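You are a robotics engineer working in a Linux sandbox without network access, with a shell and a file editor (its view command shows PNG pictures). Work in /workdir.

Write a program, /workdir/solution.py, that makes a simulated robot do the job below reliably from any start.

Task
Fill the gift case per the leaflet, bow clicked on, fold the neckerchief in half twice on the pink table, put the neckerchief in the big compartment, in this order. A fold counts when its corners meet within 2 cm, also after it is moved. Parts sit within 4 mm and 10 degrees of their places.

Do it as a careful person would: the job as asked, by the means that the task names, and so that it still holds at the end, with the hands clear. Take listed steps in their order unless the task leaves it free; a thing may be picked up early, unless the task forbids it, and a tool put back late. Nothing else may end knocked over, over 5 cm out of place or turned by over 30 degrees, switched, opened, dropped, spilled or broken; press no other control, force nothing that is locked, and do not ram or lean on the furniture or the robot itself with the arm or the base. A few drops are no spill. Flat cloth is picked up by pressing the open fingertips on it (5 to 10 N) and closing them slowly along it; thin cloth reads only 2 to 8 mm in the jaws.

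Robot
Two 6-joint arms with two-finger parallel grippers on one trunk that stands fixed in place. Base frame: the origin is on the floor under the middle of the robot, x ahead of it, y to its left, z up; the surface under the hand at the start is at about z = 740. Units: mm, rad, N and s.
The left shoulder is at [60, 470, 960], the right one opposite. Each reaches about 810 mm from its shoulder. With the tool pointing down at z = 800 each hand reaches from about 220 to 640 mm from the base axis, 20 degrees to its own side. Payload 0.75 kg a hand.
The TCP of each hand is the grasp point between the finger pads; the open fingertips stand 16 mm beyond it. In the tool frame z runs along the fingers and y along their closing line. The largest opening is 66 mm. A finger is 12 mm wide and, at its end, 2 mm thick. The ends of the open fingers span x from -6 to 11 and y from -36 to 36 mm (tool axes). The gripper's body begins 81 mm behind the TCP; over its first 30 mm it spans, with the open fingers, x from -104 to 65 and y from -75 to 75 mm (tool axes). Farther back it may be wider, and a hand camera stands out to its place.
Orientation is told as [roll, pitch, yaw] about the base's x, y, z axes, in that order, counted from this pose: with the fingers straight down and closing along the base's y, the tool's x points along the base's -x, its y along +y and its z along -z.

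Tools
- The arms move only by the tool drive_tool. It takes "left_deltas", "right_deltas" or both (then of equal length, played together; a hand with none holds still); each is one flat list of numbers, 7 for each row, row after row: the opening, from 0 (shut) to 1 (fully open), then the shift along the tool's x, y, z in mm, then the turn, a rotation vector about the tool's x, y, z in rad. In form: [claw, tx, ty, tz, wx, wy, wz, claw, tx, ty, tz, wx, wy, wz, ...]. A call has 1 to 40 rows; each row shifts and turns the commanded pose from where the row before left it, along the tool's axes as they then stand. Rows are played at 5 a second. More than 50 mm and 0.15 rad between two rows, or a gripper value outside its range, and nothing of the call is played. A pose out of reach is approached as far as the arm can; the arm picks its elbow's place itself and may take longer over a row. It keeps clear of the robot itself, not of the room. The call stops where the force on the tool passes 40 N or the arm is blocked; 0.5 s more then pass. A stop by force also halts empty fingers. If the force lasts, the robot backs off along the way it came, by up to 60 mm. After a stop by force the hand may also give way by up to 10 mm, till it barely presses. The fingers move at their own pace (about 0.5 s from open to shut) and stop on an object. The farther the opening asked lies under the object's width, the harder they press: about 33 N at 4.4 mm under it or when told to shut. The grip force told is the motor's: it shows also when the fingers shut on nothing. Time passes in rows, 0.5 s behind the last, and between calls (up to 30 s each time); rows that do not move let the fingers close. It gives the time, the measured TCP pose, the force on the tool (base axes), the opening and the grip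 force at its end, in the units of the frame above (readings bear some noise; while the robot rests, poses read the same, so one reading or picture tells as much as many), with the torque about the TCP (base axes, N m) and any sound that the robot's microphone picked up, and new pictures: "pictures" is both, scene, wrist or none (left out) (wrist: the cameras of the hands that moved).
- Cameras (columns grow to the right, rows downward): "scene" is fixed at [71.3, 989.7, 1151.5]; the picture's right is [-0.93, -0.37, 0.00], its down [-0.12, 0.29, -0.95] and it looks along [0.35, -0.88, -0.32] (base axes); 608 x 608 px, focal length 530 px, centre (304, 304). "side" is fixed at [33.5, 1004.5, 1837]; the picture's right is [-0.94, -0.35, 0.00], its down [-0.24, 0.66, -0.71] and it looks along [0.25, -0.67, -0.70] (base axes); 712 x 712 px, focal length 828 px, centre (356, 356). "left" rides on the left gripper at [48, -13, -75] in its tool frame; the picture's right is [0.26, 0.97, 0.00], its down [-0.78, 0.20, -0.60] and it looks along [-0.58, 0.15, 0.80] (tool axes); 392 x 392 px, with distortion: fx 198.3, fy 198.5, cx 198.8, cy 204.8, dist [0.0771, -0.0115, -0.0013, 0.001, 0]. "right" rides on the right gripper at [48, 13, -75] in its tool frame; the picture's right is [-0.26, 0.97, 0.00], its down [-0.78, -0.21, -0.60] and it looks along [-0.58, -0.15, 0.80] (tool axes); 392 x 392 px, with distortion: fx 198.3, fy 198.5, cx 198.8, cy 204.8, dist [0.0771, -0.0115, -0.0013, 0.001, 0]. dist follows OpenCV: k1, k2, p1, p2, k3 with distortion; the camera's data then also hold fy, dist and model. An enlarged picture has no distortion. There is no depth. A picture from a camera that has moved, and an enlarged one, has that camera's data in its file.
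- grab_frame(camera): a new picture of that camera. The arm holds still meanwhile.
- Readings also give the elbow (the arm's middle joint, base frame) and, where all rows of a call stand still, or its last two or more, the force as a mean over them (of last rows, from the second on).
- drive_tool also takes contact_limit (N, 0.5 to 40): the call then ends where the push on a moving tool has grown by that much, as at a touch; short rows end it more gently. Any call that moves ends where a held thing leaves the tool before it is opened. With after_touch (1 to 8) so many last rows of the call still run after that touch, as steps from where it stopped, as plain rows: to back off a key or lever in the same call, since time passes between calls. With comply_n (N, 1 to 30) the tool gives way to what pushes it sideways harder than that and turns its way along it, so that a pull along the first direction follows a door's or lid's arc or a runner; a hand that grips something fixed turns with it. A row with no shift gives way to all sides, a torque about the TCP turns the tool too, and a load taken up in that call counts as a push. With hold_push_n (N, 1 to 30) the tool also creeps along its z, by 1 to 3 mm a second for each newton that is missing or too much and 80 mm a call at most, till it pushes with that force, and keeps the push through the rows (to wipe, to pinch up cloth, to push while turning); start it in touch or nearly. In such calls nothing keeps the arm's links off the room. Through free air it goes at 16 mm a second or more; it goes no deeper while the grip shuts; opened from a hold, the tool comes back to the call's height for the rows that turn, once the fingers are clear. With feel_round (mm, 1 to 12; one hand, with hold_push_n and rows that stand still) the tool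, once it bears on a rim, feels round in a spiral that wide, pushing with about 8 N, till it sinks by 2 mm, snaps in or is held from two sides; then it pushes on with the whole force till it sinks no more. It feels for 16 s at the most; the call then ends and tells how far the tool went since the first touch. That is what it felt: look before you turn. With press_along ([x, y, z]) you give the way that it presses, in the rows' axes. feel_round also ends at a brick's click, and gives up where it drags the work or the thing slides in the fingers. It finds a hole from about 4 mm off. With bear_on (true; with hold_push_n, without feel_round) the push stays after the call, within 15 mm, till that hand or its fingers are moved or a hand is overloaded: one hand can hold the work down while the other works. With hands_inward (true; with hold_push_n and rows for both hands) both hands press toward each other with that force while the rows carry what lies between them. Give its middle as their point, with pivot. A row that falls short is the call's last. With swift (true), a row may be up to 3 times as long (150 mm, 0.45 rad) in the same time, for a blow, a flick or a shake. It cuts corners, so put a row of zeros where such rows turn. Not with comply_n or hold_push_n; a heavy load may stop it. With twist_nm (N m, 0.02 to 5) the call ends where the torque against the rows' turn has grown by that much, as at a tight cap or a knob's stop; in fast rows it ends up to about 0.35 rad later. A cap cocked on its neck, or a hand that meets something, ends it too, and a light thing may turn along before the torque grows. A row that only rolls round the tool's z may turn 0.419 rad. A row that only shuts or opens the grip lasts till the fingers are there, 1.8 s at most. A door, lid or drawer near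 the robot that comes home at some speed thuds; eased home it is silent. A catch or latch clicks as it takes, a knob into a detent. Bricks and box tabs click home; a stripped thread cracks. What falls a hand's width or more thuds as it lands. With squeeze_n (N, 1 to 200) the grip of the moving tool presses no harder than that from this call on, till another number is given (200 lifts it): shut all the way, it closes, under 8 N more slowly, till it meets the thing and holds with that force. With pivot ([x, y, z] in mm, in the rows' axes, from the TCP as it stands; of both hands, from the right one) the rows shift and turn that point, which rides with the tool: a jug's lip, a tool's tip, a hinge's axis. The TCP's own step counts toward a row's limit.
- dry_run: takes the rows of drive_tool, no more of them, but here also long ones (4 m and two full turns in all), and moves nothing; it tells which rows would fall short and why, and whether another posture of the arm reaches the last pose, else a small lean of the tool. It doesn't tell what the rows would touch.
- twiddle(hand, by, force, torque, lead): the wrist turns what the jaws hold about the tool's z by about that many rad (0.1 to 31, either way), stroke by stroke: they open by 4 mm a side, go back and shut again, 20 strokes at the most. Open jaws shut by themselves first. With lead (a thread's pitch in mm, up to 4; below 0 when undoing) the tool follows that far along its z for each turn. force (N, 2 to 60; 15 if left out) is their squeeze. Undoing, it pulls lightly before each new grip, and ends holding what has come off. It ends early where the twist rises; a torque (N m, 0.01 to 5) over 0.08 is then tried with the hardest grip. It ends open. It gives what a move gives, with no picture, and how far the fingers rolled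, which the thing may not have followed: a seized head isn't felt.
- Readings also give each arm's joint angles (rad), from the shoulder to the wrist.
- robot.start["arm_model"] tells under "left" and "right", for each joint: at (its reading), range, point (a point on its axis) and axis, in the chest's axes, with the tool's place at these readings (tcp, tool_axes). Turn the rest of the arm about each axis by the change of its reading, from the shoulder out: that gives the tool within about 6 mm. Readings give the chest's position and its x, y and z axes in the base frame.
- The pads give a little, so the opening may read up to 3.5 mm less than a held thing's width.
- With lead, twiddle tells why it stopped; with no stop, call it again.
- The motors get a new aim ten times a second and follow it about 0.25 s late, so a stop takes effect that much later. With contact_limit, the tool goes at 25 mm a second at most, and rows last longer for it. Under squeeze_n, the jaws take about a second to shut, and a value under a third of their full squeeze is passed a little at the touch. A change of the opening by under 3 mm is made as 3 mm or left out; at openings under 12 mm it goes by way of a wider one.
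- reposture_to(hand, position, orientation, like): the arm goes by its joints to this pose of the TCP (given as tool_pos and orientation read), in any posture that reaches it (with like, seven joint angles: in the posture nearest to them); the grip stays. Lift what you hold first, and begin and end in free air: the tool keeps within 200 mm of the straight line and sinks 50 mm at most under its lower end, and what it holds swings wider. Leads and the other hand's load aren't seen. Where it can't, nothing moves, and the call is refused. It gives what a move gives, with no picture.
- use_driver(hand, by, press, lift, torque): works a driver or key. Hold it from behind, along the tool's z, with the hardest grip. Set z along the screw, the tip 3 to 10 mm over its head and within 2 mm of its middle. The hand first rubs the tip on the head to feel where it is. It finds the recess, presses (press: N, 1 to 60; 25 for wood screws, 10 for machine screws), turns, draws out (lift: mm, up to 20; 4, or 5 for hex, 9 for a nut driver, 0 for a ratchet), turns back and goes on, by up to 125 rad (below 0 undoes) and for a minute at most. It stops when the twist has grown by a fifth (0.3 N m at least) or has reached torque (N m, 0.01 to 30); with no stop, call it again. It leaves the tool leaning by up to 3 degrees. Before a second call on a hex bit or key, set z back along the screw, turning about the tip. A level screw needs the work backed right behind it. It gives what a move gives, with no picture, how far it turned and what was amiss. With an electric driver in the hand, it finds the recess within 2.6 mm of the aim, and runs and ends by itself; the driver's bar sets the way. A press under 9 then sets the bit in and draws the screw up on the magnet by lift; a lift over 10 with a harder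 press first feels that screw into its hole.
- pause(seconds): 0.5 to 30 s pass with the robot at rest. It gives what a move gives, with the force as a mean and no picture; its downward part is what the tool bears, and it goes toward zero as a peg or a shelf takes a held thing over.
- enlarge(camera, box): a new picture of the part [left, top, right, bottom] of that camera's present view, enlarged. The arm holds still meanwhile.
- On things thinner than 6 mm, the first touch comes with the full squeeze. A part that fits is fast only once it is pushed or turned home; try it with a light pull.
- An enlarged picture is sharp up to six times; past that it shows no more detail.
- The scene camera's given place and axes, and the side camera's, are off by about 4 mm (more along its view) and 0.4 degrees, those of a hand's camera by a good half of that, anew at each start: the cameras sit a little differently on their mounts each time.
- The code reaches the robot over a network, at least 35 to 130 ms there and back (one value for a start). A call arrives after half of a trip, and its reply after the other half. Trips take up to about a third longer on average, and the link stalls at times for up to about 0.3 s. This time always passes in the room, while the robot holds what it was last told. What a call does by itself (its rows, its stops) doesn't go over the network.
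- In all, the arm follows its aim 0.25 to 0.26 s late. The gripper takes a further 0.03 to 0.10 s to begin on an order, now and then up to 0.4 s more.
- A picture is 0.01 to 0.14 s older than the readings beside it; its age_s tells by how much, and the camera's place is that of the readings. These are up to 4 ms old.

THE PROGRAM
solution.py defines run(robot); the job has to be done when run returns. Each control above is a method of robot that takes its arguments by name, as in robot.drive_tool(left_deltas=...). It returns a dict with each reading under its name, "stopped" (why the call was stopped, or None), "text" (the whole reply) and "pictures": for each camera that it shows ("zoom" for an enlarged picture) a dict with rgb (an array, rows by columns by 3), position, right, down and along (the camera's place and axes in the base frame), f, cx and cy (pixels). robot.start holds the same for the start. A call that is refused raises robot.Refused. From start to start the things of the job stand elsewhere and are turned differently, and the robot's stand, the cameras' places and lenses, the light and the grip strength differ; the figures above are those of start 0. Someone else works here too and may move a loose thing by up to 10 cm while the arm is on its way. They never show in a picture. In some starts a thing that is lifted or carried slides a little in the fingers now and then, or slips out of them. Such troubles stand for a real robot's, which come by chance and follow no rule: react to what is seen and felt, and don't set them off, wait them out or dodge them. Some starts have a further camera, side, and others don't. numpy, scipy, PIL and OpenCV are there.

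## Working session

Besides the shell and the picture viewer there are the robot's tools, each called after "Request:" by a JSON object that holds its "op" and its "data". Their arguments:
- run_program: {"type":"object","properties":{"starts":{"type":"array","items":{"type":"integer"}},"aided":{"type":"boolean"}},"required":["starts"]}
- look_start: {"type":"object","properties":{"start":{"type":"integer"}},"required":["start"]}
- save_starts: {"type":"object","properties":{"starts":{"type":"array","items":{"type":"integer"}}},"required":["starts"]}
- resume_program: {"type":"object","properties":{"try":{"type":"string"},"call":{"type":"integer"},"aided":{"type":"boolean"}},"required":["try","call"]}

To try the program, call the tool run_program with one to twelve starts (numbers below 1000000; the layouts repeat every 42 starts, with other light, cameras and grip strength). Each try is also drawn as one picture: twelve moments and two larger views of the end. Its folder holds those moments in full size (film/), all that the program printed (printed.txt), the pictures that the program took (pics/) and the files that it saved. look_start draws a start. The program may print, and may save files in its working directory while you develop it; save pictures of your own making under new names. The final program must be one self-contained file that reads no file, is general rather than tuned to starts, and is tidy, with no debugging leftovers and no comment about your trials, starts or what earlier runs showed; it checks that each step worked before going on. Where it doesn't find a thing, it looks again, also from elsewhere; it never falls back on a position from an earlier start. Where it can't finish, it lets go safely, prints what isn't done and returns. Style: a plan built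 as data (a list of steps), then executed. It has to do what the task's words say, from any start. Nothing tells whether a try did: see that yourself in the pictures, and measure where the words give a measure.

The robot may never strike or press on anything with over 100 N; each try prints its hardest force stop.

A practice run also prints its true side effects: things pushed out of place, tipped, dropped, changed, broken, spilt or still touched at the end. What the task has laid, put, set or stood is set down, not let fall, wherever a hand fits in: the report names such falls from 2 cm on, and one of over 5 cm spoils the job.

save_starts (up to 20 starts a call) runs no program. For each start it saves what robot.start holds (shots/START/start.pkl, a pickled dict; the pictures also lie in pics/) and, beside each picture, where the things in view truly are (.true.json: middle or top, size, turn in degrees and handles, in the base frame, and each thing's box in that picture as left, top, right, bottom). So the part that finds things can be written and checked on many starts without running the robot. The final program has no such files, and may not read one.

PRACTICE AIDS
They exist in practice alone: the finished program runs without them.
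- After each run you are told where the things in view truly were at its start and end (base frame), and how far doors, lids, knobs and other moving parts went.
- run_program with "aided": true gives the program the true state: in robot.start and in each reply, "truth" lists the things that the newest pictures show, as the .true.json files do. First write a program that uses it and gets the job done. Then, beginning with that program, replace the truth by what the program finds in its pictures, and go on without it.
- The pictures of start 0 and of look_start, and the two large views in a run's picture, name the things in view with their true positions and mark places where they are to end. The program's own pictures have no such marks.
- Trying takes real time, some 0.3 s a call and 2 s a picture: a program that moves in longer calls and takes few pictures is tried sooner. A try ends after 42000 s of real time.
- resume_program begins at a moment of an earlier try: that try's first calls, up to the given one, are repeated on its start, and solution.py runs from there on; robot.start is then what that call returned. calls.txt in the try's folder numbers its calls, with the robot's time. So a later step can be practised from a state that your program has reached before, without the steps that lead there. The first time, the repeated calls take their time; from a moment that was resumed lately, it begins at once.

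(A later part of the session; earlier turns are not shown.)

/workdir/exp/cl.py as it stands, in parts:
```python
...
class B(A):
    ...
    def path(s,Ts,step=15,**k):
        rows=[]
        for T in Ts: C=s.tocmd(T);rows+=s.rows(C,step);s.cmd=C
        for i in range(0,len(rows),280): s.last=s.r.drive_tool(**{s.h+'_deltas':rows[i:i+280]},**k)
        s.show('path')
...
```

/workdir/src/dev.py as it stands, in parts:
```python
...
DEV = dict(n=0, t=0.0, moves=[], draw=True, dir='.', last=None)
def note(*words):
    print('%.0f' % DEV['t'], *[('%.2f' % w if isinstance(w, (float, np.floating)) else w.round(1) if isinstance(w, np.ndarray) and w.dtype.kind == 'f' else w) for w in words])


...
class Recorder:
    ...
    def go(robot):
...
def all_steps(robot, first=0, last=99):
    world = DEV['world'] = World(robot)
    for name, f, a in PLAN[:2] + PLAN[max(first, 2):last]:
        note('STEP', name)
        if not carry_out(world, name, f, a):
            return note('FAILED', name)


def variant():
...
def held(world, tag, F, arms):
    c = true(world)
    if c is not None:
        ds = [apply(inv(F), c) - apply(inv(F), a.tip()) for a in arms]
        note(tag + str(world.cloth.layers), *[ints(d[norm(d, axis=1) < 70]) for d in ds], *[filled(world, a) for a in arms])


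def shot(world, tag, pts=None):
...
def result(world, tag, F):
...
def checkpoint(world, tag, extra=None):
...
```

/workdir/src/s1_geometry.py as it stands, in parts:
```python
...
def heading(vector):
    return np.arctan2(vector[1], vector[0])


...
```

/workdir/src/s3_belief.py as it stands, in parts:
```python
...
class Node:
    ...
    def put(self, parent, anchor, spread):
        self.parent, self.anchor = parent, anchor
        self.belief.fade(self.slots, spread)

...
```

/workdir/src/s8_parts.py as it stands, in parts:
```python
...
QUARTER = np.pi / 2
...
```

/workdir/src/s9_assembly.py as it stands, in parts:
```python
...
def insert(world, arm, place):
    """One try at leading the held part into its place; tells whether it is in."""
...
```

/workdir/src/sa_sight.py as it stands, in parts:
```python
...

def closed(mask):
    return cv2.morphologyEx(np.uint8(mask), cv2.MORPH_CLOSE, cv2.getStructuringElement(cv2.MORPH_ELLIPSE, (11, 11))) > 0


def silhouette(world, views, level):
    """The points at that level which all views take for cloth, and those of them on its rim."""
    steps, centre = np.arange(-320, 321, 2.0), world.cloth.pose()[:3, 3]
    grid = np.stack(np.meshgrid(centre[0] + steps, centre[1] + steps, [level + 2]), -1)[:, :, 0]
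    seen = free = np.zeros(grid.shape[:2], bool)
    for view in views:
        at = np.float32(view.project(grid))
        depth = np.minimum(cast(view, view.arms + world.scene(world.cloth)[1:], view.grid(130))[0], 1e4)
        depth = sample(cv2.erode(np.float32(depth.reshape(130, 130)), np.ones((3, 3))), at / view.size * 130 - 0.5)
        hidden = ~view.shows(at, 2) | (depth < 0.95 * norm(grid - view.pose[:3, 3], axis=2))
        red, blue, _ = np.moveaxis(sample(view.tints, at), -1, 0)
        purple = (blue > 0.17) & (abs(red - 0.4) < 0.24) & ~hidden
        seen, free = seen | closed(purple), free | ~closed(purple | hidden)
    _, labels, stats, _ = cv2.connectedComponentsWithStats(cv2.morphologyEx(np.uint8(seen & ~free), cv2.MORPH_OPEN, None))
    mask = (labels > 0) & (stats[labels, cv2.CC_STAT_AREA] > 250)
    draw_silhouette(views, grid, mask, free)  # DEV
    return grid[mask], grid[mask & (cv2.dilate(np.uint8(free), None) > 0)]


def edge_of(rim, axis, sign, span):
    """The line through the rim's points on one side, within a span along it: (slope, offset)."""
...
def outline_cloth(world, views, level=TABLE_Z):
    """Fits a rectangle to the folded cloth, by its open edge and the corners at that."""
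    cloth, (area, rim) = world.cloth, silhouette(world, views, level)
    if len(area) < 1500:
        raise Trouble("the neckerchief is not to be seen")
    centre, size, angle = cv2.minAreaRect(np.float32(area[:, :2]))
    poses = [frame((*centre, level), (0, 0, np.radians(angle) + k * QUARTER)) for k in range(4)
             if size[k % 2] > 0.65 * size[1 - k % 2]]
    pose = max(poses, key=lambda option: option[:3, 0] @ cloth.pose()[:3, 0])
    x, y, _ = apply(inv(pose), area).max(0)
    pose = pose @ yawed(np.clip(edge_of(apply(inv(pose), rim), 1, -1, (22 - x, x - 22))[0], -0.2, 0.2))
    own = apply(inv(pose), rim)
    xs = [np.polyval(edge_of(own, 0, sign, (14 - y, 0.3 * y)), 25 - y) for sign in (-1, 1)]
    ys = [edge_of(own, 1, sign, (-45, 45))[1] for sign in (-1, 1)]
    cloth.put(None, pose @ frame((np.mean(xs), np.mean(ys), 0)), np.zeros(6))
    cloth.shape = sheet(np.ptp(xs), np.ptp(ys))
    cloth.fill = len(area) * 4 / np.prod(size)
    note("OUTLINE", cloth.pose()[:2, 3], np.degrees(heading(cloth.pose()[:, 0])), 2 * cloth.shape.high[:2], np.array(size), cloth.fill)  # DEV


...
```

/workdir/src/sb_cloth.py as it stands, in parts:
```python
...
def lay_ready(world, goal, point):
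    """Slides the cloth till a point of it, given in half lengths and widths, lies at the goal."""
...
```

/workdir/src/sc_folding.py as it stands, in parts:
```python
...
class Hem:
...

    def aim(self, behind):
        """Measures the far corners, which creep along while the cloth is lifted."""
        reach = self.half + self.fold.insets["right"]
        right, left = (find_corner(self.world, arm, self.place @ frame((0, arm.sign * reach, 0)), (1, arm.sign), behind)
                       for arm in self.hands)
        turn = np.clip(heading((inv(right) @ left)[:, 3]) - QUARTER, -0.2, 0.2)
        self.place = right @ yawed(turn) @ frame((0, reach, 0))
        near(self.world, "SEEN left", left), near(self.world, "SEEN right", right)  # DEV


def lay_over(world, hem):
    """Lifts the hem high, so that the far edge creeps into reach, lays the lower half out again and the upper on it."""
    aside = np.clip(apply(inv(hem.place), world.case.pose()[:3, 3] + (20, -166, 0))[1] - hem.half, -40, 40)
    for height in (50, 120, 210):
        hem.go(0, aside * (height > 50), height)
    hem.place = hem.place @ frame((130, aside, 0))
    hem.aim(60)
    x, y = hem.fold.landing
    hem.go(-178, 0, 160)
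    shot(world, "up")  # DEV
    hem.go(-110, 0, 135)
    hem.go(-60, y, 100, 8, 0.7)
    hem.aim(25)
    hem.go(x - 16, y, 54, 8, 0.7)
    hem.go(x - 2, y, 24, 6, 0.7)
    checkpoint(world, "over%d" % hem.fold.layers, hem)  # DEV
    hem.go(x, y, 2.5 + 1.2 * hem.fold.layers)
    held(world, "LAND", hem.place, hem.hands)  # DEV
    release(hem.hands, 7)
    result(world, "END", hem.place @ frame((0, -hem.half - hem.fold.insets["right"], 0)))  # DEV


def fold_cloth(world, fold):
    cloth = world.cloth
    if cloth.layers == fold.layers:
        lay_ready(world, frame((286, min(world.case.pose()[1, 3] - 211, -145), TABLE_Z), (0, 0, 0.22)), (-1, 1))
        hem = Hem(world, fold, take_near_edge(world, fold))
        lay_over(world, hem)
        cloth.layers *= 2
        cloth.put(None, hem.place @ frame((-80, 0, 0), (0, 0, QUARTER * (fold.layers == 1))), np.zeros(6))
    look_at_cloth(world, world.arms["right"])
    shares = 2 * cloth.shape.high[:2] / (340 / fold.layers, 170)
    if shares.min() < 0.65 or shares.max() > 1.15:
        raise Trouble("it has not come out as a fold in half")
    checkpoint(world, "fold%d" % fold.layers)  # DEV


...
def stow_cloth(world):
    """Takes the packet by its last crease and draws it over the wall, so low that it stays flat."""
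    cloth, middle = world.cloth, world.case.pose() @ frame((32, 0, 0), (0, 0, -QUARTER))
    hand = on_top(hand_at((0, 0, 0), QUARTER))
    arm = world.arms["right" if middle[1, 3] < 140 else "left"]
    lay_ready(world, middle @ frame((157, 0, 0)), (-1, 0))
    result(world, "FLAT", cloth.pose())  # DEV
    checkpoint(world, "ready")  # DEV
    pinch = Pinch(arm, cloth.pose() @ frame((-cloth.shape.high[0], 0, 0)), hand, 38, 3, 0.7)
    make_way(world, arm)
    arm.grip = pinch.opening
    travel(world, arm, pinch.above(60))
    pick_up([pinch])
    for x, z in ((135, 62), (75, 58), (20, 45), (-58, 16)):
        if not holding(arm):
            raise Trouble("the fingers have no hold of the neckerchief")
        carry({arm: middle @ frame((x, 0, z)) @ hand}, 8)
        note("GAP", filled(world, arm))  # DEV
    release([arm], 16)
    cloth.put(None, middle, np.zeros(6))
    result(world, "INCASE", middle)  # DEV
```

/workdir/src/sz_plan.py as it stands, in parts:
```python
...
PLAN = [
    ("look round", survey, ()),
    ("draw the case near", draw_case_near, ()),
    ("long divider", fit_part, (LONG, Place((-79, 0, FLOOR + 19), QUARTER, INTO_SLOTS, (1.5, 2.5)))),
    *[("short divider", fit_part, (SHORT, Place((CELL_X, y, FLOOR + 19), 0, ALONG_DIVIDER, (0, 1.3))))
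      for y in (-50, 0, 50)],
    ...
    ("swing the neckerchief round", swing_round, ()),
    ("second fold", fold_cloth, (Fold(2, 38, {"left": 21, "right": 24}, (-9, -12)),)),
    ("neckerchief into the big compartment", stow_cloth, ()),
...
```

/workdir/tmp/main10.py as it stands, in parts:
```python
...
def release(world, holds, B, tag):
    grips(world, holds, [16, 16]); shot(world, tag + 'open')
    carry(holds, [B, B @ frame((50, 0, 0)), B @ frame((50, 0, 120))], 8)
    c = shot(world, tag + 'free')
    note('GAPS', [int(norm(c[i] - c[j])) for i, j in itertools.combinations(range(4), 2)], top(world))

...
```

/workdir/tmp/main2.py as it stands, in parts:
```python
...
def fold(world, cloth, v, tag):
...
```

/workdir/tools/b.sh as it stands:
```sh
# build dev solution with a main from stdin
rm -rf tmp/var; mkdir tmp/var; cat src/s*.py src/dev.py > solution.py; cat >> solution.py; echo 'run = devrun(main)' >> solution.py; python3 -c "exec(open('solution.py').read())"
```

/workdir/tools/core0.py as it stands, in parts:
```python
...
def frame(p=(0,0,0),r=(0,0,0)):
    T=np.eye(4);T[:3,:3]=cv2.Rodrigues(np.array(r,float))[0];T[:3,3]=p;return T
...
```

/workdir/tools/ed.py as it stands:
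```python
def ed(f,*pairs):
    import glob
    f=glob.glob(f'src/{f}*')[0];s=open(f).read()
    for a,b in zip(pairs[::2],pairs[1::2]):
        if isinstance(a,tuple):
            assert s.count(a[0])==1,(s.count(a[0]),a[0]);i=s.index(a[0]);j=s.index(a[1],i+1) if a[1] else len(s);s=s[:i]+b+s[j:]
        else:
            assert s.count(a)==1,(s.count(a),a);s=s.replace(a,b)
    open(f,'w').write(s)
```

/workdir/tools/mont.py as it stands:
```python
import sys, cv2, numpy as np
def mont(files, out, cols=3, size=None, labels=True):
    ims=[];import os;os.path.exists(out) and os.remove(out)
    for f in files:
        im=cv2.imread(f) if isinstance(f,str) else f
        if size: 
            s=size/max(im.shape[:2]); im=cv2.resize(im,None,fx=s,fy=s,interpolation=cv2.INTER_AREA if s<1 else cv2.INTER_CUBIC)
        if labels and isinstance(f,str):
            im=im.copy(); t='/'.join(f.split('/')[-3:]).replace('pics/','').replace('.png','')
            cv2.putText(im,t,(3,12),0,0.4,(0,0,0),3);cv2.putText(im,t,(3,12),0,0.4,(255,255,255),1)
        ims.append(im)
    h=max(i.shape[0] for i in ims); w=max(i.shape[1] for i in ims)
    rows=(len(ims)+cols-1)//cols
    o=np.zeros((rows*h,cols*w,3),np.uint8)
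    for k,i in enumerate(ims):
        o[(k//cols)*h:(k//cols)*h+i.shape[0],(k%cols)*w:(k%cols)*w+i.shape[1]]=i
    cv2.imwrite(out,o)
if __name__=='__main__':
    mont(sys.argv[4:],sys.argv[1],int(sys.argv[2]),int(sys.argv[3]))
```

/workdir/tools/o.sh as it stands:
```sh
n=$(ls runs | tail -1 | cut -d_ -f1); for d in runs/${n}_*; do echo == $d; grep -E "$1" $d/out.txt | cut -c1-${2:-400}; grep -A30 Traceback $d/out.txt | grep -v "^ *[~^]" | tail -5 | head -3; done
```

Request:
{"op": "run_program", "data": {"starts": [1,7,15,19,20,22], "aided": true}}

```text
start 1: the program ran to its end; ended at 387 s after 227 calls; force stops 0; side effects: none; picture: runs/058_start1/film.png
truly, at the start (base frame, mm): long divider middle [415.0, 202.0, 765.0], turned 0.0 degrees; short divider middle [285.0, 333.0, 765.0], turned -90.0 degrees; short divider middle [285.0, 297.0, 765.0], turned -90.0 degrees; short divider middle [285.0, 261.0, 765.0], turned -90.0 degrees; greeting card middle [285.0, 369.0, 767.0], turned 0.0 degrees; soap box middle [642.0, 387.0, 779.0], turned -51.0 degrees; rose water bottle middle [327.0, 462.0, 785.0], turned -22.0 degrees; amber oil bottle middle [364.0, 338.0, 785.0], turned 147.0 degrees; incense box middle [543.0, 365.0, 779.0], turned -153.0 degrees; red bow middle [650.0, 154.0, 752.0], turned 178.0 degrees; neckerchief middle [415.0, -256.0, 740.0], its own corners [[257.0, -75.0, 740.0], [234.0, -414.0, 740.0], [573.0, -437.0, 740.0], [596.0, -98.0, 740.0]], 100% lying open; pink table top [580.0, -70.0, 740.0], turned -90.0 degrees; big compartment top [447.0, 45.0, 746.0], turned -90.0 degrees; gift case middle [415.0, 45.0, 765.0], turned -90.0 degrees
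truly, at the end (base frame, mm): long divider middle [415.0, 202.0, 765.0], turned 0.0 degrees; short divider middle [285.0, 333.0, 765.0], turned -90.0 degrees; short divider middle [285.0, 297.0, 765.0], turned -90.0 degrees; short divider middle [285.0, 261.0, 765.0], turned -90.0 degrees; greeting card middle [285.0, 369.0, 767.0], turned 0.0 degrees; soap box middle [642.0, 387.0, 779.0], turned -51.0 degrees; rose water bottle middle [327.0, 462.0, 785.0], turned -22.0 degrees; amber oil bottle middle [364.0, 338.0, 785.0], turned 147.0 degrees; incense box middle [543.0, 365.0, 779.0], turned -153.0 degrees; red bow middle [650.0, 154.0, 752.0], turned 178.0 degrees; neckerchief middle [422.0, 70.0, 750.0], its own corners [[371.0, 9.0, 746.0], [365.0, -14.0, 755.0], [367.0, 1.0, 768.0], [373.0, 10.0, 746.0]], 21% lying open; pink table top [580.0, -70.0, 740.0], turned -90.0 degrees; big compartment top [427.0, 65.0, 746.0], turned -90.0 degrees; gift case middle [396.0, 66.0, 765.0], turned -90.0 degrees; gift case leaflet middle [800.0, -11.0, 873.0], turned -89.0 degrees

start 7: the program ran to its end; ended at 507 s after 284 calls; force stops 0; side effects: none; picture: runs/058_start7/film.png
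truly, at the start (base frame, mm): long divider middle [415.0, 202.0, 765.0], turned 0.0 degrees; short divider middle [285.0, 333.0, 765.0], turned -90.0 degrees; short divider middle [285.0, 297.0, 765.0], turned -90.0 degrees; short divider middle [285.0, 261.0, 765.0], turned -90.0 degrees; greeting card middle [285.0, 369.0, 767.0], turned 0.0 degrees; soap box middle [471.0, 279.0, 779.0], turned 174.0 degrees; rose water bottle middle [379.0, 380.0, 785.0], turned -135.0 degrees; amber oil bottle middle [669.0, 220.0, 785.0], turned -114.0 degrees; incense box middle [470.0, 474.0, 779.0], turned -65.0 degrees; red bow middle [510.0, 358.0, 752.0], turned -21.0 degrees; neckerchief middle [431.0, -298.0, 740.0], its own corners [[276.0, -114.0, 740.0], [247.0, -453.0, 740.0], [586.0, -482.0, 740.0], [615.0, -143.0, 740.0]], 100% lying open; pink table top [580.0, -70.0, 740.0], turned -90.0 degrees; big compartment top [447.0, 45.0, 746.0], turned -90.0 degrees; gift case middle [415.0, 45.0, 765.0], turned -90.0 degrees
truly, at the end (base frame, mm): long divider middle [415.0, 202.0, 765.0], turned 0.0 degrees; short divider middle [285.0, 333.0, 765.0], turned -90.0 degrees; short divider middle [285.0, 297.0, 765.0], turned -90.0 degrees; short divider middle [285.0, 261.0, 765.0], turned -90.0 degrees; greeting card middle [285.0, 369.0, 767.0], turned 0.0 degrees; soap box middle [471.0, 279.0, 779.0], turned 174.0 degrees; rose water bottle middle [379.0, 380.0, 785.0], turned -135.0 degrees; amber oil bottle middle [669.0, 220.0, 785.0], turned -114.0 degrees; incense box middle [470.0, 474.0, 779.0], turned -65.0 degrees; red bow middle [510.0, 358.0, 752.0], turned -21.0 degrees; neckerchief middle [417.0, 72.0, 750.0], its own corners [[377.0, -11.0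, 747.0], [383.0, 5.0, 770.0], [333.0, 30.0, 760.0], [377.0, -9.0, 746.0]], 23% lying open; pink table top [580.0, -70.0, 740.0], turned -90.0 degrees; big compartment top [427.0, 65.0, 746.0], turned -90.0 degrees; gift case middle [396.0, 65.0, 765.0], turned -90.0 degrees; gift case leaflet middle [771.0, -46.0, 873.0], turned -81.0 degrees

start 15: the program ran to its end; ended at 396 s after 225 calls; force stops 0; side effects: none; picture: runs/058_start15/film.png
truly, at the start (base frame, mm): long divider middle [415.0, 202.0, 765.0], turned 0.0 degrees; short divider middle [285.0, 333.0, 765.0], turned -90.0 degrees; short divider middle [285.0, 297.0, 765.0], turned -90.0 degrees; short divider middle [285.0, 261.0, 765.0], turned -90.0 degrees; greeting card middle [285.0, 369.0, 767.0], turned 0.0 degrees; soap box middle [363.0, 285.0, 779.0], turned -167.0 degrees; rose water bottle middle [553.0, 192.0, 785.0], turned -76.0 degrees; amber oil bottle middle [384.0, 429.0, 785.0], turned -11.0 degrees; incense box middle [482.0, 398.0, 779.0], turned 25.0 degrees; red bow middle [695.0, 371.0, 752.0], turned -23.0 degrees; neckerchief middle [421.0, -315.0, 740.0], its own corners [[247.0, -149.0, 740.0], [255.0, -489.0, 740.0], [595.0, -481.0, 740.0], [587.0, -141.0, 740.0]], 100% lying open; pink table top [580.0, -70.0, 740.0], turned -90.0 degrees; big compartment top [447.0, 45.0, 746.0], turned -90.0 degrees; gift case middle [415.0, 45.0, 765.0], turned -90.0 degrees
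truly, at the end (base frame, mm): long divider middle [415.0, 202.0, 765.0], turned 0.0 degrees; short divider middle [285.0, 333.0, 765.0], turned -90.0 degrees; short divider middle [285.0, 297.0, 765.0], turned -90.0 degrees; short divider middle [285.0, 261.0, 765.0], turned -90.0 degrees; greeting card middle [285.0, 369.0, 767.0], turned 0.0 degrees; soap box middle [363.0, 285.0, 779.0], turned -167.0 degrees; rose water bottle middle [553.0, 192.0, 785.0], turned -76.0 degrees; amber oil bottle middle [384.0, 429.0, 785.0], turned -11.0 degrees; incense box middle [482.0, 398.0, 779.0], turned 25.0 degrees; red bow middle [695.0, 371.0, 752.0], turned -23.0 degrees; neckerchief middle [433.0, 72.0, 750.0], its own corners [[374.0, 1.0, 746.0], [386.0, -12.0, 757.0], [368.0, 38.0, 749.0], [371.0, 2.0, 746.0]], 21% lying open; pink table top [580.0, -70.0, 740.0], turned -90.0 degrees; big compartment top [427.0, 67.0, 746.0], turned -90.0 degrees; gift case middle [395.0, 67.0, 765.0], turned -90.0 degrees; gift case leaflet middle [812.0, -68.0, 873.0], turned -87.0 degrees

start 19: the program ran to its end; ended at 384 s after 225 calls; force stops 0; side effects: none; picture: runs/058_start19/film.png
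truly, at the start (base frame, mm): long divider middle [701.0, 384.0, 759.0], turned -32.0 degrees; short divider middle [285.0, 333.0, 765.0], turned -90.0 degrees; short divider middle [285.0, 297.0, 765.0], turned -90.0 degrees; short divider middle [285.0, 261.0, 765.0], turned -90.0 degrees; greeting card middle [285.0, 369.0, 767.0], turned 0.0 degrees; soap box middle [492.0, 258.0, 779.0], turned 45.0 degrees; rose water bottle middle [439.0, 463.0, 785.0], turned -157.0 degrees; amber oil bottle middle [607.0, 260.0, 785.0], turned -116.0 degrees; incense box middle [372.0, 492.0, 779.0], turned -172.0 degrees; red bow middle [512.0, 401.0, 752.0], turned -109.0 degrees; neckerchief middle [397.0, -314.0, 740.0], its own corners [[220.0, -152.0, 740.0], [235.0, -491.0, 740.0], [574.0, -476.0, 740.0], [559.0, -137.0, 740.0]], 100% lying open; pink table top [580.0, -70.0, 740.0], turned -90.0 degrees; big compartment top [447.0, 45.0, 746.0], turned -90.0 degrees; gift case middle [415.0, 45.0, 765.0], turned -90.0 degrees
truly, at the end (base frame, mm): long divider middle [701.0, 384.0, 759.0], turned -32.0 degrees; short divider middle [285.0, 333.0, 765.0], turned -90.0 degrees; short divider middle [285.0, 297.0, 765.0], turned -90.0 degrees; short divider middle [285.0, 261.0, 765.0], turned -90.0 degrees; greeting card middle [285.0, 369.0, 767.0], turned 0.0 degrees; soap box middle [492.0, 258.0, 779.0], turned 45.0 degrees; rose water bottle middle [439.0, 463.0, 785.0], turned -157.0 degrees; amber oil bottle middle [607.0, 260.0, 785.0], turned -116.0 degrees; incense box middle [372.0, 492.0, 779.0], turned -172.0 degrees; red bow middle [512.0, 401.0, 752.0], turned -109.0 degrees; neckerchief middle [428.0, 69.0, 750.0], its own corners [[367.0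, 10.0, 746.0], [365.0, 3.0, 764.0], [361.0, 6.0, 759.0], [369.0, 9.0, 746.0]], 21% lying open; pink table top [580.0, -70.0, 740.0], turned -90.0 degrees; big compartment top [428.0, 64.0, 746.0], turned -90.0 degrees; gift case middle [397.0, 64.0, 765.0], turned -90.0 degrees; gift case leaflet middle [787.0, 34.0, 873.0], turned -82.0 degrees

start 20: the program ran to its end; ended at 396 s after 229 calls; force stops 0; side effects: none; picture: runs/058_start20/film.png
truly, at the start (base frame, mm): long divider middle [415.0, 202.0, 765.0], turned 0.0 degrees; short divider middle [285.0, 333.0, 765.0], turned -90.0 degrees; short divider middle [285.0, 297.0, 765.0], turned -90.0 degrees; short divider middle [285.0, 261.0, 765.0], turned -90.0 degrees; greeting card middle [285.0, 369.0, 767.0], turned 0.0 degrees; soap box middle [561.0, 194.0, 779.0], turned -171.0 degrees; rose water bottle middle [462.0, 304.0, 785.0], turned 156.0 degrees; amber oil bottle middle [530.0, 323.0, 785.0], turned -127.0 degrees; incense box middle [375.0, 356.0, 779.0], turned 113.0 degrees; red bow middle [551.0, 477.0, 752.0], turned 33.0 degrees; neckerchief middle [440.0, -288.0, 740.0], its own corners [[225.0, -181.0, 740.0], [333.0, -503.0, 740.0], [655.0, -395.0, 740.0], [547.0, -73.0, 740.0]], 100% lying open; pink table top [580.0, -70.0, 740.0], turned -90.0 degrees; big compartment top [447.0, 45.0, 746.0], turned -90.0 degrees; gift case middle [415.0, 45.0, 765.0], turned -90.0 degrees; gift case leaflet middle [766.0, 148.0, 873.0], turned -79.0 degrees
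truly, at the end (base frame, mm): long divider middle [415.0, 202.0, 765.0], turned 0.0 degrees; short divider middle [285.0, 333.0, 765.0], turned -90.0 degrees; short divider middle [285.0, 297.0, 765.0], turned -90.0 degrees; short divider middle [285.0, 261.0, 765.0], turned -90.0 degrees; greeting card middle [285.0, 369.0, 767.0], turned 0.0 degrees; soap box middle [561.0, 194.0, 779.0], turned -171.0 degrees; rose water bottle middle [462.0, 304.0, 785.0], turned 156.0 degrees; amber oil bottle middle [530.0, 323.0, 785.0], turned -127.0 degrees; incense box middle [375.0, 356.0, 779.0], turned 113.0 degrees; red bow middle [551.0, 477.0, 752.0], turned 33.0 degrees; neckerchief middle [429.0, 76.0, 750.0], its own corners [[362.0, 21.0, 746.0], [371.0, 11.0, 762.0], [372.0, 17.0, 764.0], [365.0, 19.0, 746.0]], 22% lying open; pink table top [580.0, -70.0, 740.0], turned -90.0 degrees; big compartment top [427.0, 67.0, 746.0], turned -90.0 degrees; gift case middle [396.0, 67.0, 765.0], turned -90.0 degrees; gift case leaflet middle [766.0, 148.0, 873.0], turned -79.0 degrees

start 22: the program ran to its end; ended at 403 s after 231 calls; force stops 0; side effects: none; picture: runs/058_start22/film.png
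truly, at the start (base frame, mm): long divider middle [415.0, 202.0, 765.0], turned 0.0 degrees; short divider middle [285.0, 333.0, 765.0], turned -90.0 degrees; short divider middle [285.0, 297.0, 765.0], turned -90.0 degrees; short divider middle [285.0, 261.0, 765.0], turned -90.0 degrees; greeting card middle [285.0, 369.0, 767.0], turned 0.0 degrees; soap box middle [602.0, 103.0, 779.0], turned 173.0 degrees; rose water bottle middle [471.0, 330.0, 785.0], turned -171.0 degrees; amber oil bottle middle [723.0, 257.0, 785.0], turned 48.0 degrees; incense box middle [383.0, 275.0, 779.0], turned -15.0 degrees; red bow middle [586.0, 363.0, 752.0], turned -71.0 degrees; neckerchief middle [386.0, -344.0, 740.0], its own corners [[219.0, -171.0, 740.0], [213.0, -511.0, 740.0], [553.0, -517.0, 740.0], [559.0, -177.0, 740.0]], 100% lying open; pink table top [580.0, -70.0, 740.0], turned -90.0 degrees; big compartment top [447.0, 45.0, 746.0], turned -90.0 degrees; gift case middle [415.0, 45.0, 765.0], turned -90.0 degrees
truly, at the end (base frame, mm): long divider middle [415.0, 202.0, 765.0], turned 0.0 degrees; short divider middle [285.0, 333.0, 765.0], turned -90.0 degrees; short divider middle [285.0, 297.0, 765.0], turned -90.0 degrees; short divider middle [285.0, 261.0, 765.0], turned -90.0 degrees; greeting card middle [285.0, 369.0, 767.0], turned 0.0 degrees; soap box middle [602.0, 103.0, 779.0], turned 173.0 degrees; rose water bottle middle [471.0, 330.0, 785.0], turned -171.0 degrees; amber oil bottle middle [723.0, 257.0, 785.0], turned 48.0 degrees; incense box middle [383.0, 275.0, 779.0], turned -15.0 degrees; red bow middle [586.0, 363.0, 752.0], turned -71.0 degrees; neckerchief middle [424.0, 79.0, 750.0], its own corners [[367.0, 10.0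, 746.0], [369.0, 15.0, 762.0], [358.0, 9.0, 749.0], [371.0, 8.0, 746.0]], 20% lying open; pink table top [580.0, -70.0, 740.0], turned -90.0 degrees; big compartment top [427.0, 66.0, 746.0], turned -90.0 degrees; gift case middle [395.0, 66.0, 765.0], turned -90.0 degrees; gift case leaflet middle [805.0, -26.0, 873.0], turned -79.0 degrees
```

```bash
cd /workdir; cat > tools/w.sh <<'EOF'
n=$(ls runs | tail -1 | cut -d_ -f1); for d in runs/${n}_*; do echo -n "${d#runs/}: "; grep OUTLINE $d/out.txt | sed -E 's/.*OUTLINE \[[^]]*\] [-0-9.]+ \[ *([0-9]+)[.0-9]* +([0-9]+)[.0-9]* *\].*/\1x\2/' | uniq | tr '\n' ' '; echo; done
EOF
sh tools/o.sh 'VARI|TEST.*0\.[0-4]|END|INCASE|TROUBLE|STOP' 100; sh tools/w.sh
```

```text
== runs/058_start1
0 VARIANT 2
160 END1 gap 9 xy 8 [[-5,-3,2],[-1,7,4]] [5,-7] 13 0.48
283 END2 gap 26 xy 9 [[0,-1,0],[3,-8,24],[5,-4,22]] [-7,-5] 24 0.21
386 INCASE4 gap 27 xy 25 [[1,-2,0],[24,-8,9],[9,-6,22]] [58,-53] 30 0.21
== runs/058_start15
0 VARIANT 3
160 END1 gap 10 xy 8 [[-5,-6,1],[4,4,8]] [-1,-5] 12 0.49
291 END2 gap 62 xy 62 [[1,5,1],[15,11,5],[-46,10,2]] [-3,-8] 37 0.23
396 INCASE4 gap 54 xy 53 [[1,3,0],[14,15,11],[-36,-3,3]] [66,-56] 46 0.21
== runs/058_start19
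0 VARIANT 0
154 END1 gap 9 xy 8 [[-3,-5,7],[5,6,2]] [-1,-7] 9 0.49
278 END2 gap 18 xy 11 [[-1,2,1],[1,-1,18],[-5,-8,6]] [-1,-4] 29 0.22
383 INCASE4 gap 19 xy 9 [[-1,-2,0],[6,-4,18],[3,-8,13]] [57,-58] 34 0.21
== runs/058_start20
0 VARIANT 1
160 END1 gap 7 xy 6 [[1,-5,5],[3,6,4]] [-1,-6] 9 0.50
286 END2 gap 24 xy 10 [[-1,-1,0],[-4,6,16],[-4,9,22]] [-1,-1] 27 0.24
396 INCASE4 gap 21 xy 13 [[-2,-3,0],[8,6,16],[2,7,18]] [50,-62] 29 0.22
== runs/058_start22
0 VARIANT 4
164 END1 gap 11 xy 6 [[0,-6,9],[3,4,7]] [2,-6] 12 0.49
292 END2 gap 17 xy 10 [[-2,-2,0],[-3,2,16],[0,-8,3]] [0,-4] 37 0.23
402 INCASE4 gap 18 xy 13 [[-2,-4,0],[-7,-2,16],[-1,-13,3]] [60,-56] 35 0.20
== runs/058_start7
0 VARIANT 5
157 END1 gap 6 xy 5 [[-1,-5,1],[1,3,5]] [0,-6] 10 0.50
287 END2 gap 27 xy 15 [[0,1,1],[-10,6,24],[-1,-6,21]] [0,-3] 24 0.24
378 TEST ['r'] [0.0]
378 TROUBLE the fingers have no hold of the neckerchief
434 TEST ['r'] [0.0]
434 TROUBLE the fingers have no hold of the neckerchief
507 INCASE4 gap 62 xy 60 [[2,0,1],[-14,6,24],[-39,-44,14]] [76,-50] 36 0.23
058_start1: 332x143 331x147 331x144 138x154 135x154 139x153 140x153 
058_start15: 334x146 332x155 332x153 138x156 137x156 
058_start19: 330x157 329x157 328x157 144x158 145x159 134x160 142x160 
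058_start20: 330x162 331x163 136x168 149x166 146x167 147x167 
058_start22: 331x153 330x152 331x153 137x157 147x157 138x157 139x158 
058_start7: 329x160 328x158 327x161 144x165 142x151 122x137 95x145 122x137 98x147 125x137 97x137 
```

```bash
cd /workdir; sh tools/o.sh 'TEST|HELD2|LAND2' 100 | grep -v HELD1; python3 tools/mont.py tmp/m.png 6 320 runs/058_*/c*up2.jpg runs/058_*/c*END2.jpg runs/058_*/c*END1.jpg
```

```text
== runs/058_start1
129 TEST ['r', 'l'] [1.8, 1.8]
255 TEST ['r', 'l'] [1.8, 1.6]
255 HELD2 [[-6,-22,12],[-1,-18,13]] [] 19 15
276 LAND2 [[4,-17,-5],[-5,-22,12],[-1,-18,13],[5,-15,-6]] [] 30 23
370 TEST ['r'] [2.1]
== runs/058_start15
131 TEST ['r', 'l'] [1.6, 1.6]
259 TEST ['r', 'l'] [1.3, 1.9]
259 HELD2 [[-10,-22,14],[-21,-25,-11]] [] 13 18
283 LAND2 [[7,-28,-4],[12,-15,10],[-39,-20,-3],[6,-32,-5]] [] 30 10
379 TEST ['r'] [1.6]
== runs/058_start19
127 TEST ['r', 'l'] [1.7, 1.7]
250 TEST ['r', 'l'] [1.9, 1.7]
250 HELD2 [[-10,-17,3],[-2,-22,4]] [] 18 18
270 LAND2 [[7,-12,-4],[-1,-20,12],[-1,-23,4],[7,-14,-5]] [] 30 22
367 TEST ['r'] [2.3]
== runs/058_start20
133 TEST ['r', 'l'] [1.8, 1.5]
258 TEST ['r', 'l'] [1.8, 1.8]
258 HELD2 [[-19,-22,7],[-17,-18,6]] [] 23 22
279 LAND2 [[5,-24,-5],[-15,-22,7],[-17,-17,5],[6,-24,-6]] [] 29 17
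379 TEST ['r'] [2.4]
== runs/058_start22
132 TEST ['r', 'l'] [1.7, 1.7]
260 TEST ['r', 'l'] [1.7, 2.0]
260 HELD2 [[-7,-12,0],[-2,-21,1]] [] 19 17
281 LAND2 [[6,-17,-5],[-6,-11,1],[0,-20,2],[7,-16,-5]] [] 30 11
386 TEST ['r'] [2.3]
== runs/058_start7
130 TEST ['r', 'l'] [1.8, 1.8]
255 TEST ['r', 'l'] [1.8, 1.8]
255 HELD2 [[-18,-19,-1],[-15,-29,8]] [] 16 15
277 LAND2 [[9,-26,-3],[-15,-19,6],[-10,-30,11],[9,-26,-4]] [] 29 14
378 TEST ['r'] [0.0]
434 TEST ['r'] [0.0]
489 TEST ['r'] [1.9]
```

View /workdir/tmp/m.png

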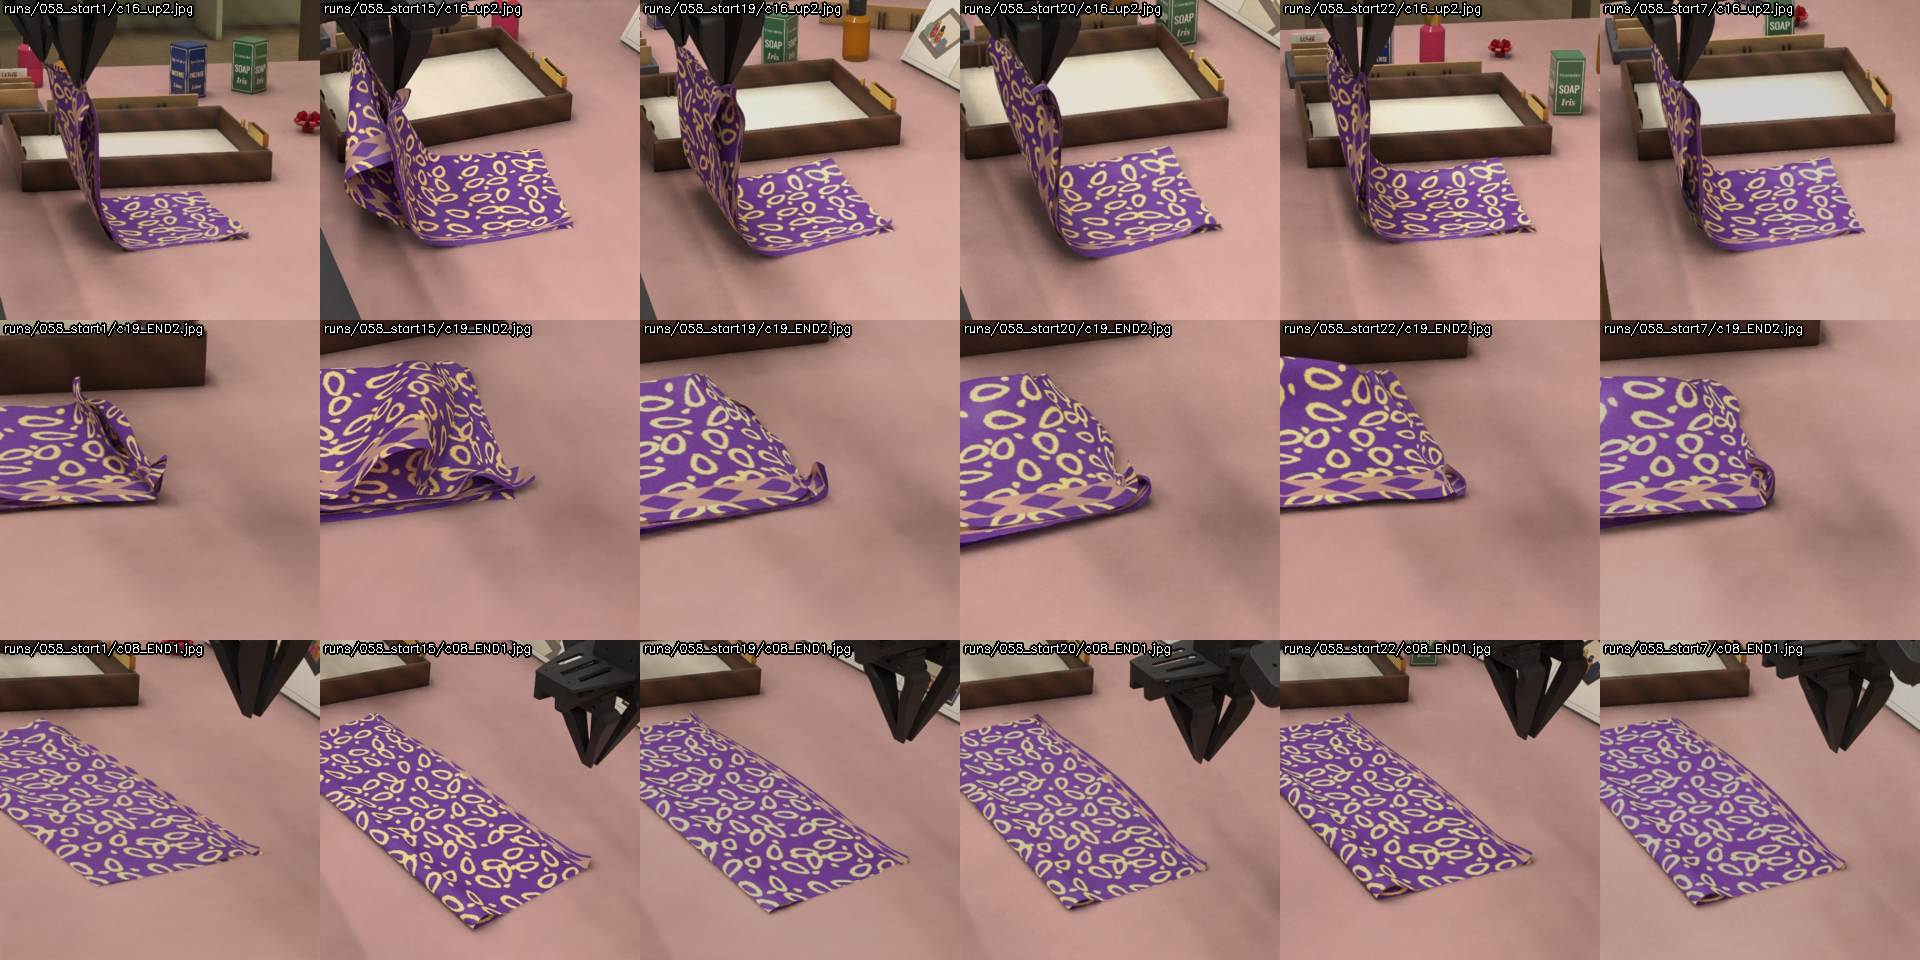

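```bash
cd /workdir; ls runs/058_start7/*.jpg | xargs -n1 basename | tr '\n' ' '; python3 - <<'EOF'
import cv2,glob,numpy as np
fs=sorted(glob.glob('runs/058_start7/s*.jpg'))[-6:-2]
cv2.imwrite('tmp/m.png',np.vstack([np.hstack([cv2.imread(f)[70:-70] for f in fs[i:i+2]]) for i in (0,2)]))
EOF
```

```text
c05_up1.jpg c08_END1.jpg c16_up2.jpg c19_END2.jpg c24_FLAT4.jpg c27_FLAT4.jpg c30_FLAT4.jpg c31_INCASE4.jpg s01.jpg s02.jpg s03.jpg s04.jpg s06.jpg s07.jpg s09.jpg s10.jpg s11.jpg s12.jpg s13.jpg s14.jpg s15.jpg s17.jpg s18.jpg s20.jpg s21.jpg s22.jpg s23.jpg s25.jpg s26.jpg s28.jpg s29.jpg 
```

View /workdir/tmp/m.png

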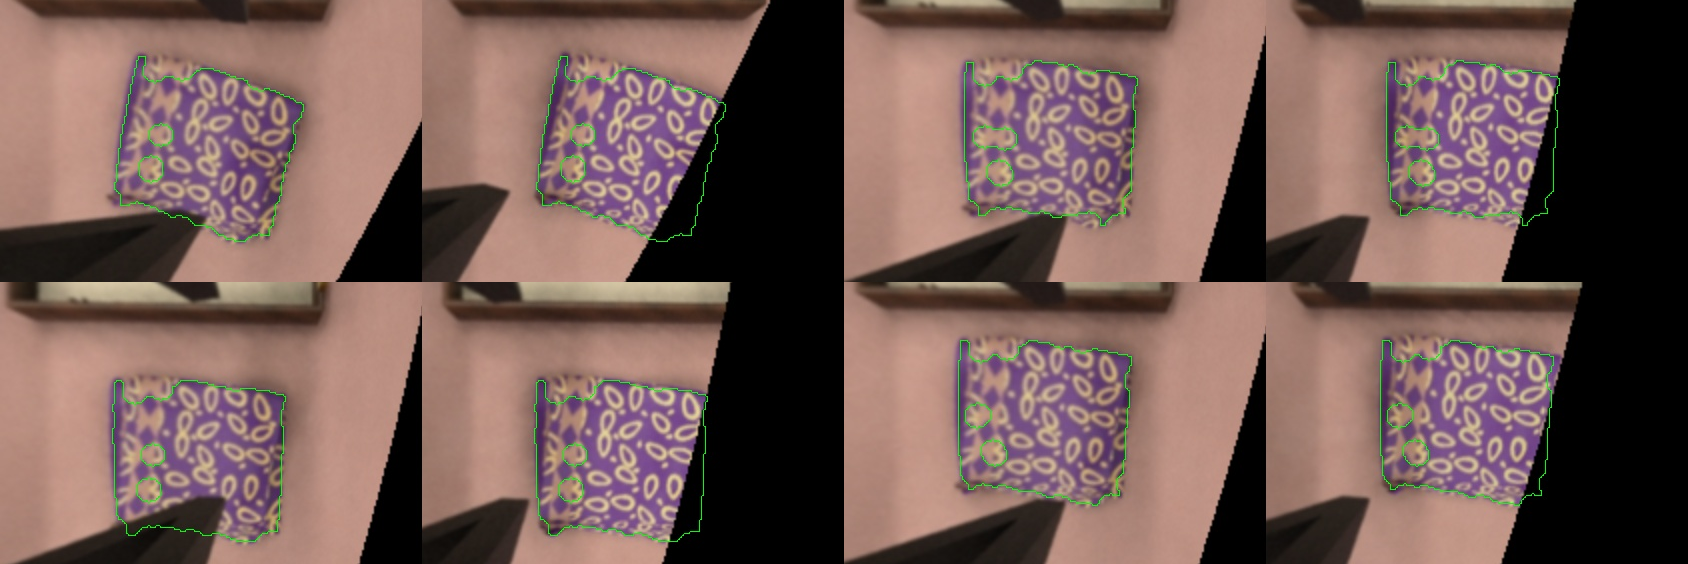

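```bash
cd /workdir; python3 - <<'EOF'
import sys; sys.path.insert(0,'tools')
from ed import ed
ed('sa', ('def closed(mask):', 'def silhouette'), '''def closed(mask, size=11):
    disc = cv2.getStructuringElement(cv2.MORPH_ELLIPSE, (size, size))
    return cv2.morphologyEx(np.uint8(mask), cv2.MORPH_CLOSE, disc) > 0


''', "mask = (labels > 0) & (stats[labels, cv2.CC_STAT_AREA] > 250)", "mask = closed((labels > 0) & (stats[labels, cv2.CC_STAT_AREA] > 250), 61)",
"""    xs = [np.polyval(edge_of(own, 0, sign, (14 - y, 0.3 * y)), 25 - y) for sign in (-1, 1)]
""", """    span, spot = ((14 - y, 0.3 * y), 25 - y) if cloth.layers == 2 else ((-30, 45), 0)
    xs = [np.polyval(edge_of(own, 0, sign, span), spot) for sign in (-1, 1)]
""")
ed('sc', 'def aim(self, behind):', 'def aim(self, behind, way=1):', '(1, arm.sign), behind)', '(way, arm.sign), behind)',
'def fold_cloth(', '''def lay_back(world, hem):
    """Lifts the cloth off the table, lays its lower half out away from the robot and the upper half back on that."""
    length = 2 * world.cloth.shape.high[0] - hem.fold.opening + 8
    hem.go(0, 0, 50)
    hem.go(0, 10, 120)
    hem.go(-25, 20, length + 15)
    shot(world, "hang")  # DEV
    hem.go(55, 10, length - 25, 6)
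    hem.go(190, -5, length - 155, 8)
    shot(world, "up")  # DEV
    hem.place = hem.place @ frame((15, 10, 0))
    hem.aim(60, -1)
    note("AIM", hem.place[:2, 3], heading(hem.place[:, 0]))  # DEV
    x, y = hem.fold.landing
    hem.go(110, 0, 130)
    hem.go(60, y, 95, 8, 0.7)
    hem.aim(25, -1)
    hem.go(x + 16, y, 54, 8, 0.7)
    hem.go(x + 2, y, 24, 6, 0.7)
    checkpoint(world, "over%d" % hem.fold.layers, hem)  # DEV
    hem.go(x, y, 2.5 + 1.2 * hem.fold.layers)
    held(world, "LAND", hem.place, hem.hands)  # DEV
    release(hem.hands, 7)
    result(world, "END", hem.place @ frame((0, -hem.half - hem.fold.insets["right"], 0)))  # DEV


def fold_cloth(''',
('        lay_over(world, hem)', '    look_at_cloth'), '''        way = -np.sign(fold.landing[0])
        (lay_over if way > 0 else lay_back)(world, hem)
        cloth.layers *= 2
        cloth.put(None, hem.place @ frame((-80 * way, 0, 0), (0, 0, way * QUARTER * (fold.layers == 1))), np.zeros(6))
''', "lay_ready(world, middle @ frame((157, 0, 0)), (-1, 0))", "lay_ready(world, middle @ frame((157, 0, 0), (0, 0, np.pi)), (1, 0))",
"frame((-cloth.shape.high[0], 0, 0)), hand", "frame((cloth.shape.high[0], 0, 0), (0, 0, np.pi)), hand")
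ed('sz', '(-9, -12))', '(9, -8))')
EOF
cat > tmp/cloth.py <<'EOF'
def main(robot):
    DEV.update(draw=False, checkpoints=True)
    k = variant()
    if k % 2:
        PLAN[14][2][0].opening = 44
    if k >= 4:
        PLAN[12][2][0].landing = (7, -4)
    all_steps(robot, 12)
EOF
cat tmp/cloth.py | sh tools/b.sh
```

```text
(no output)
```

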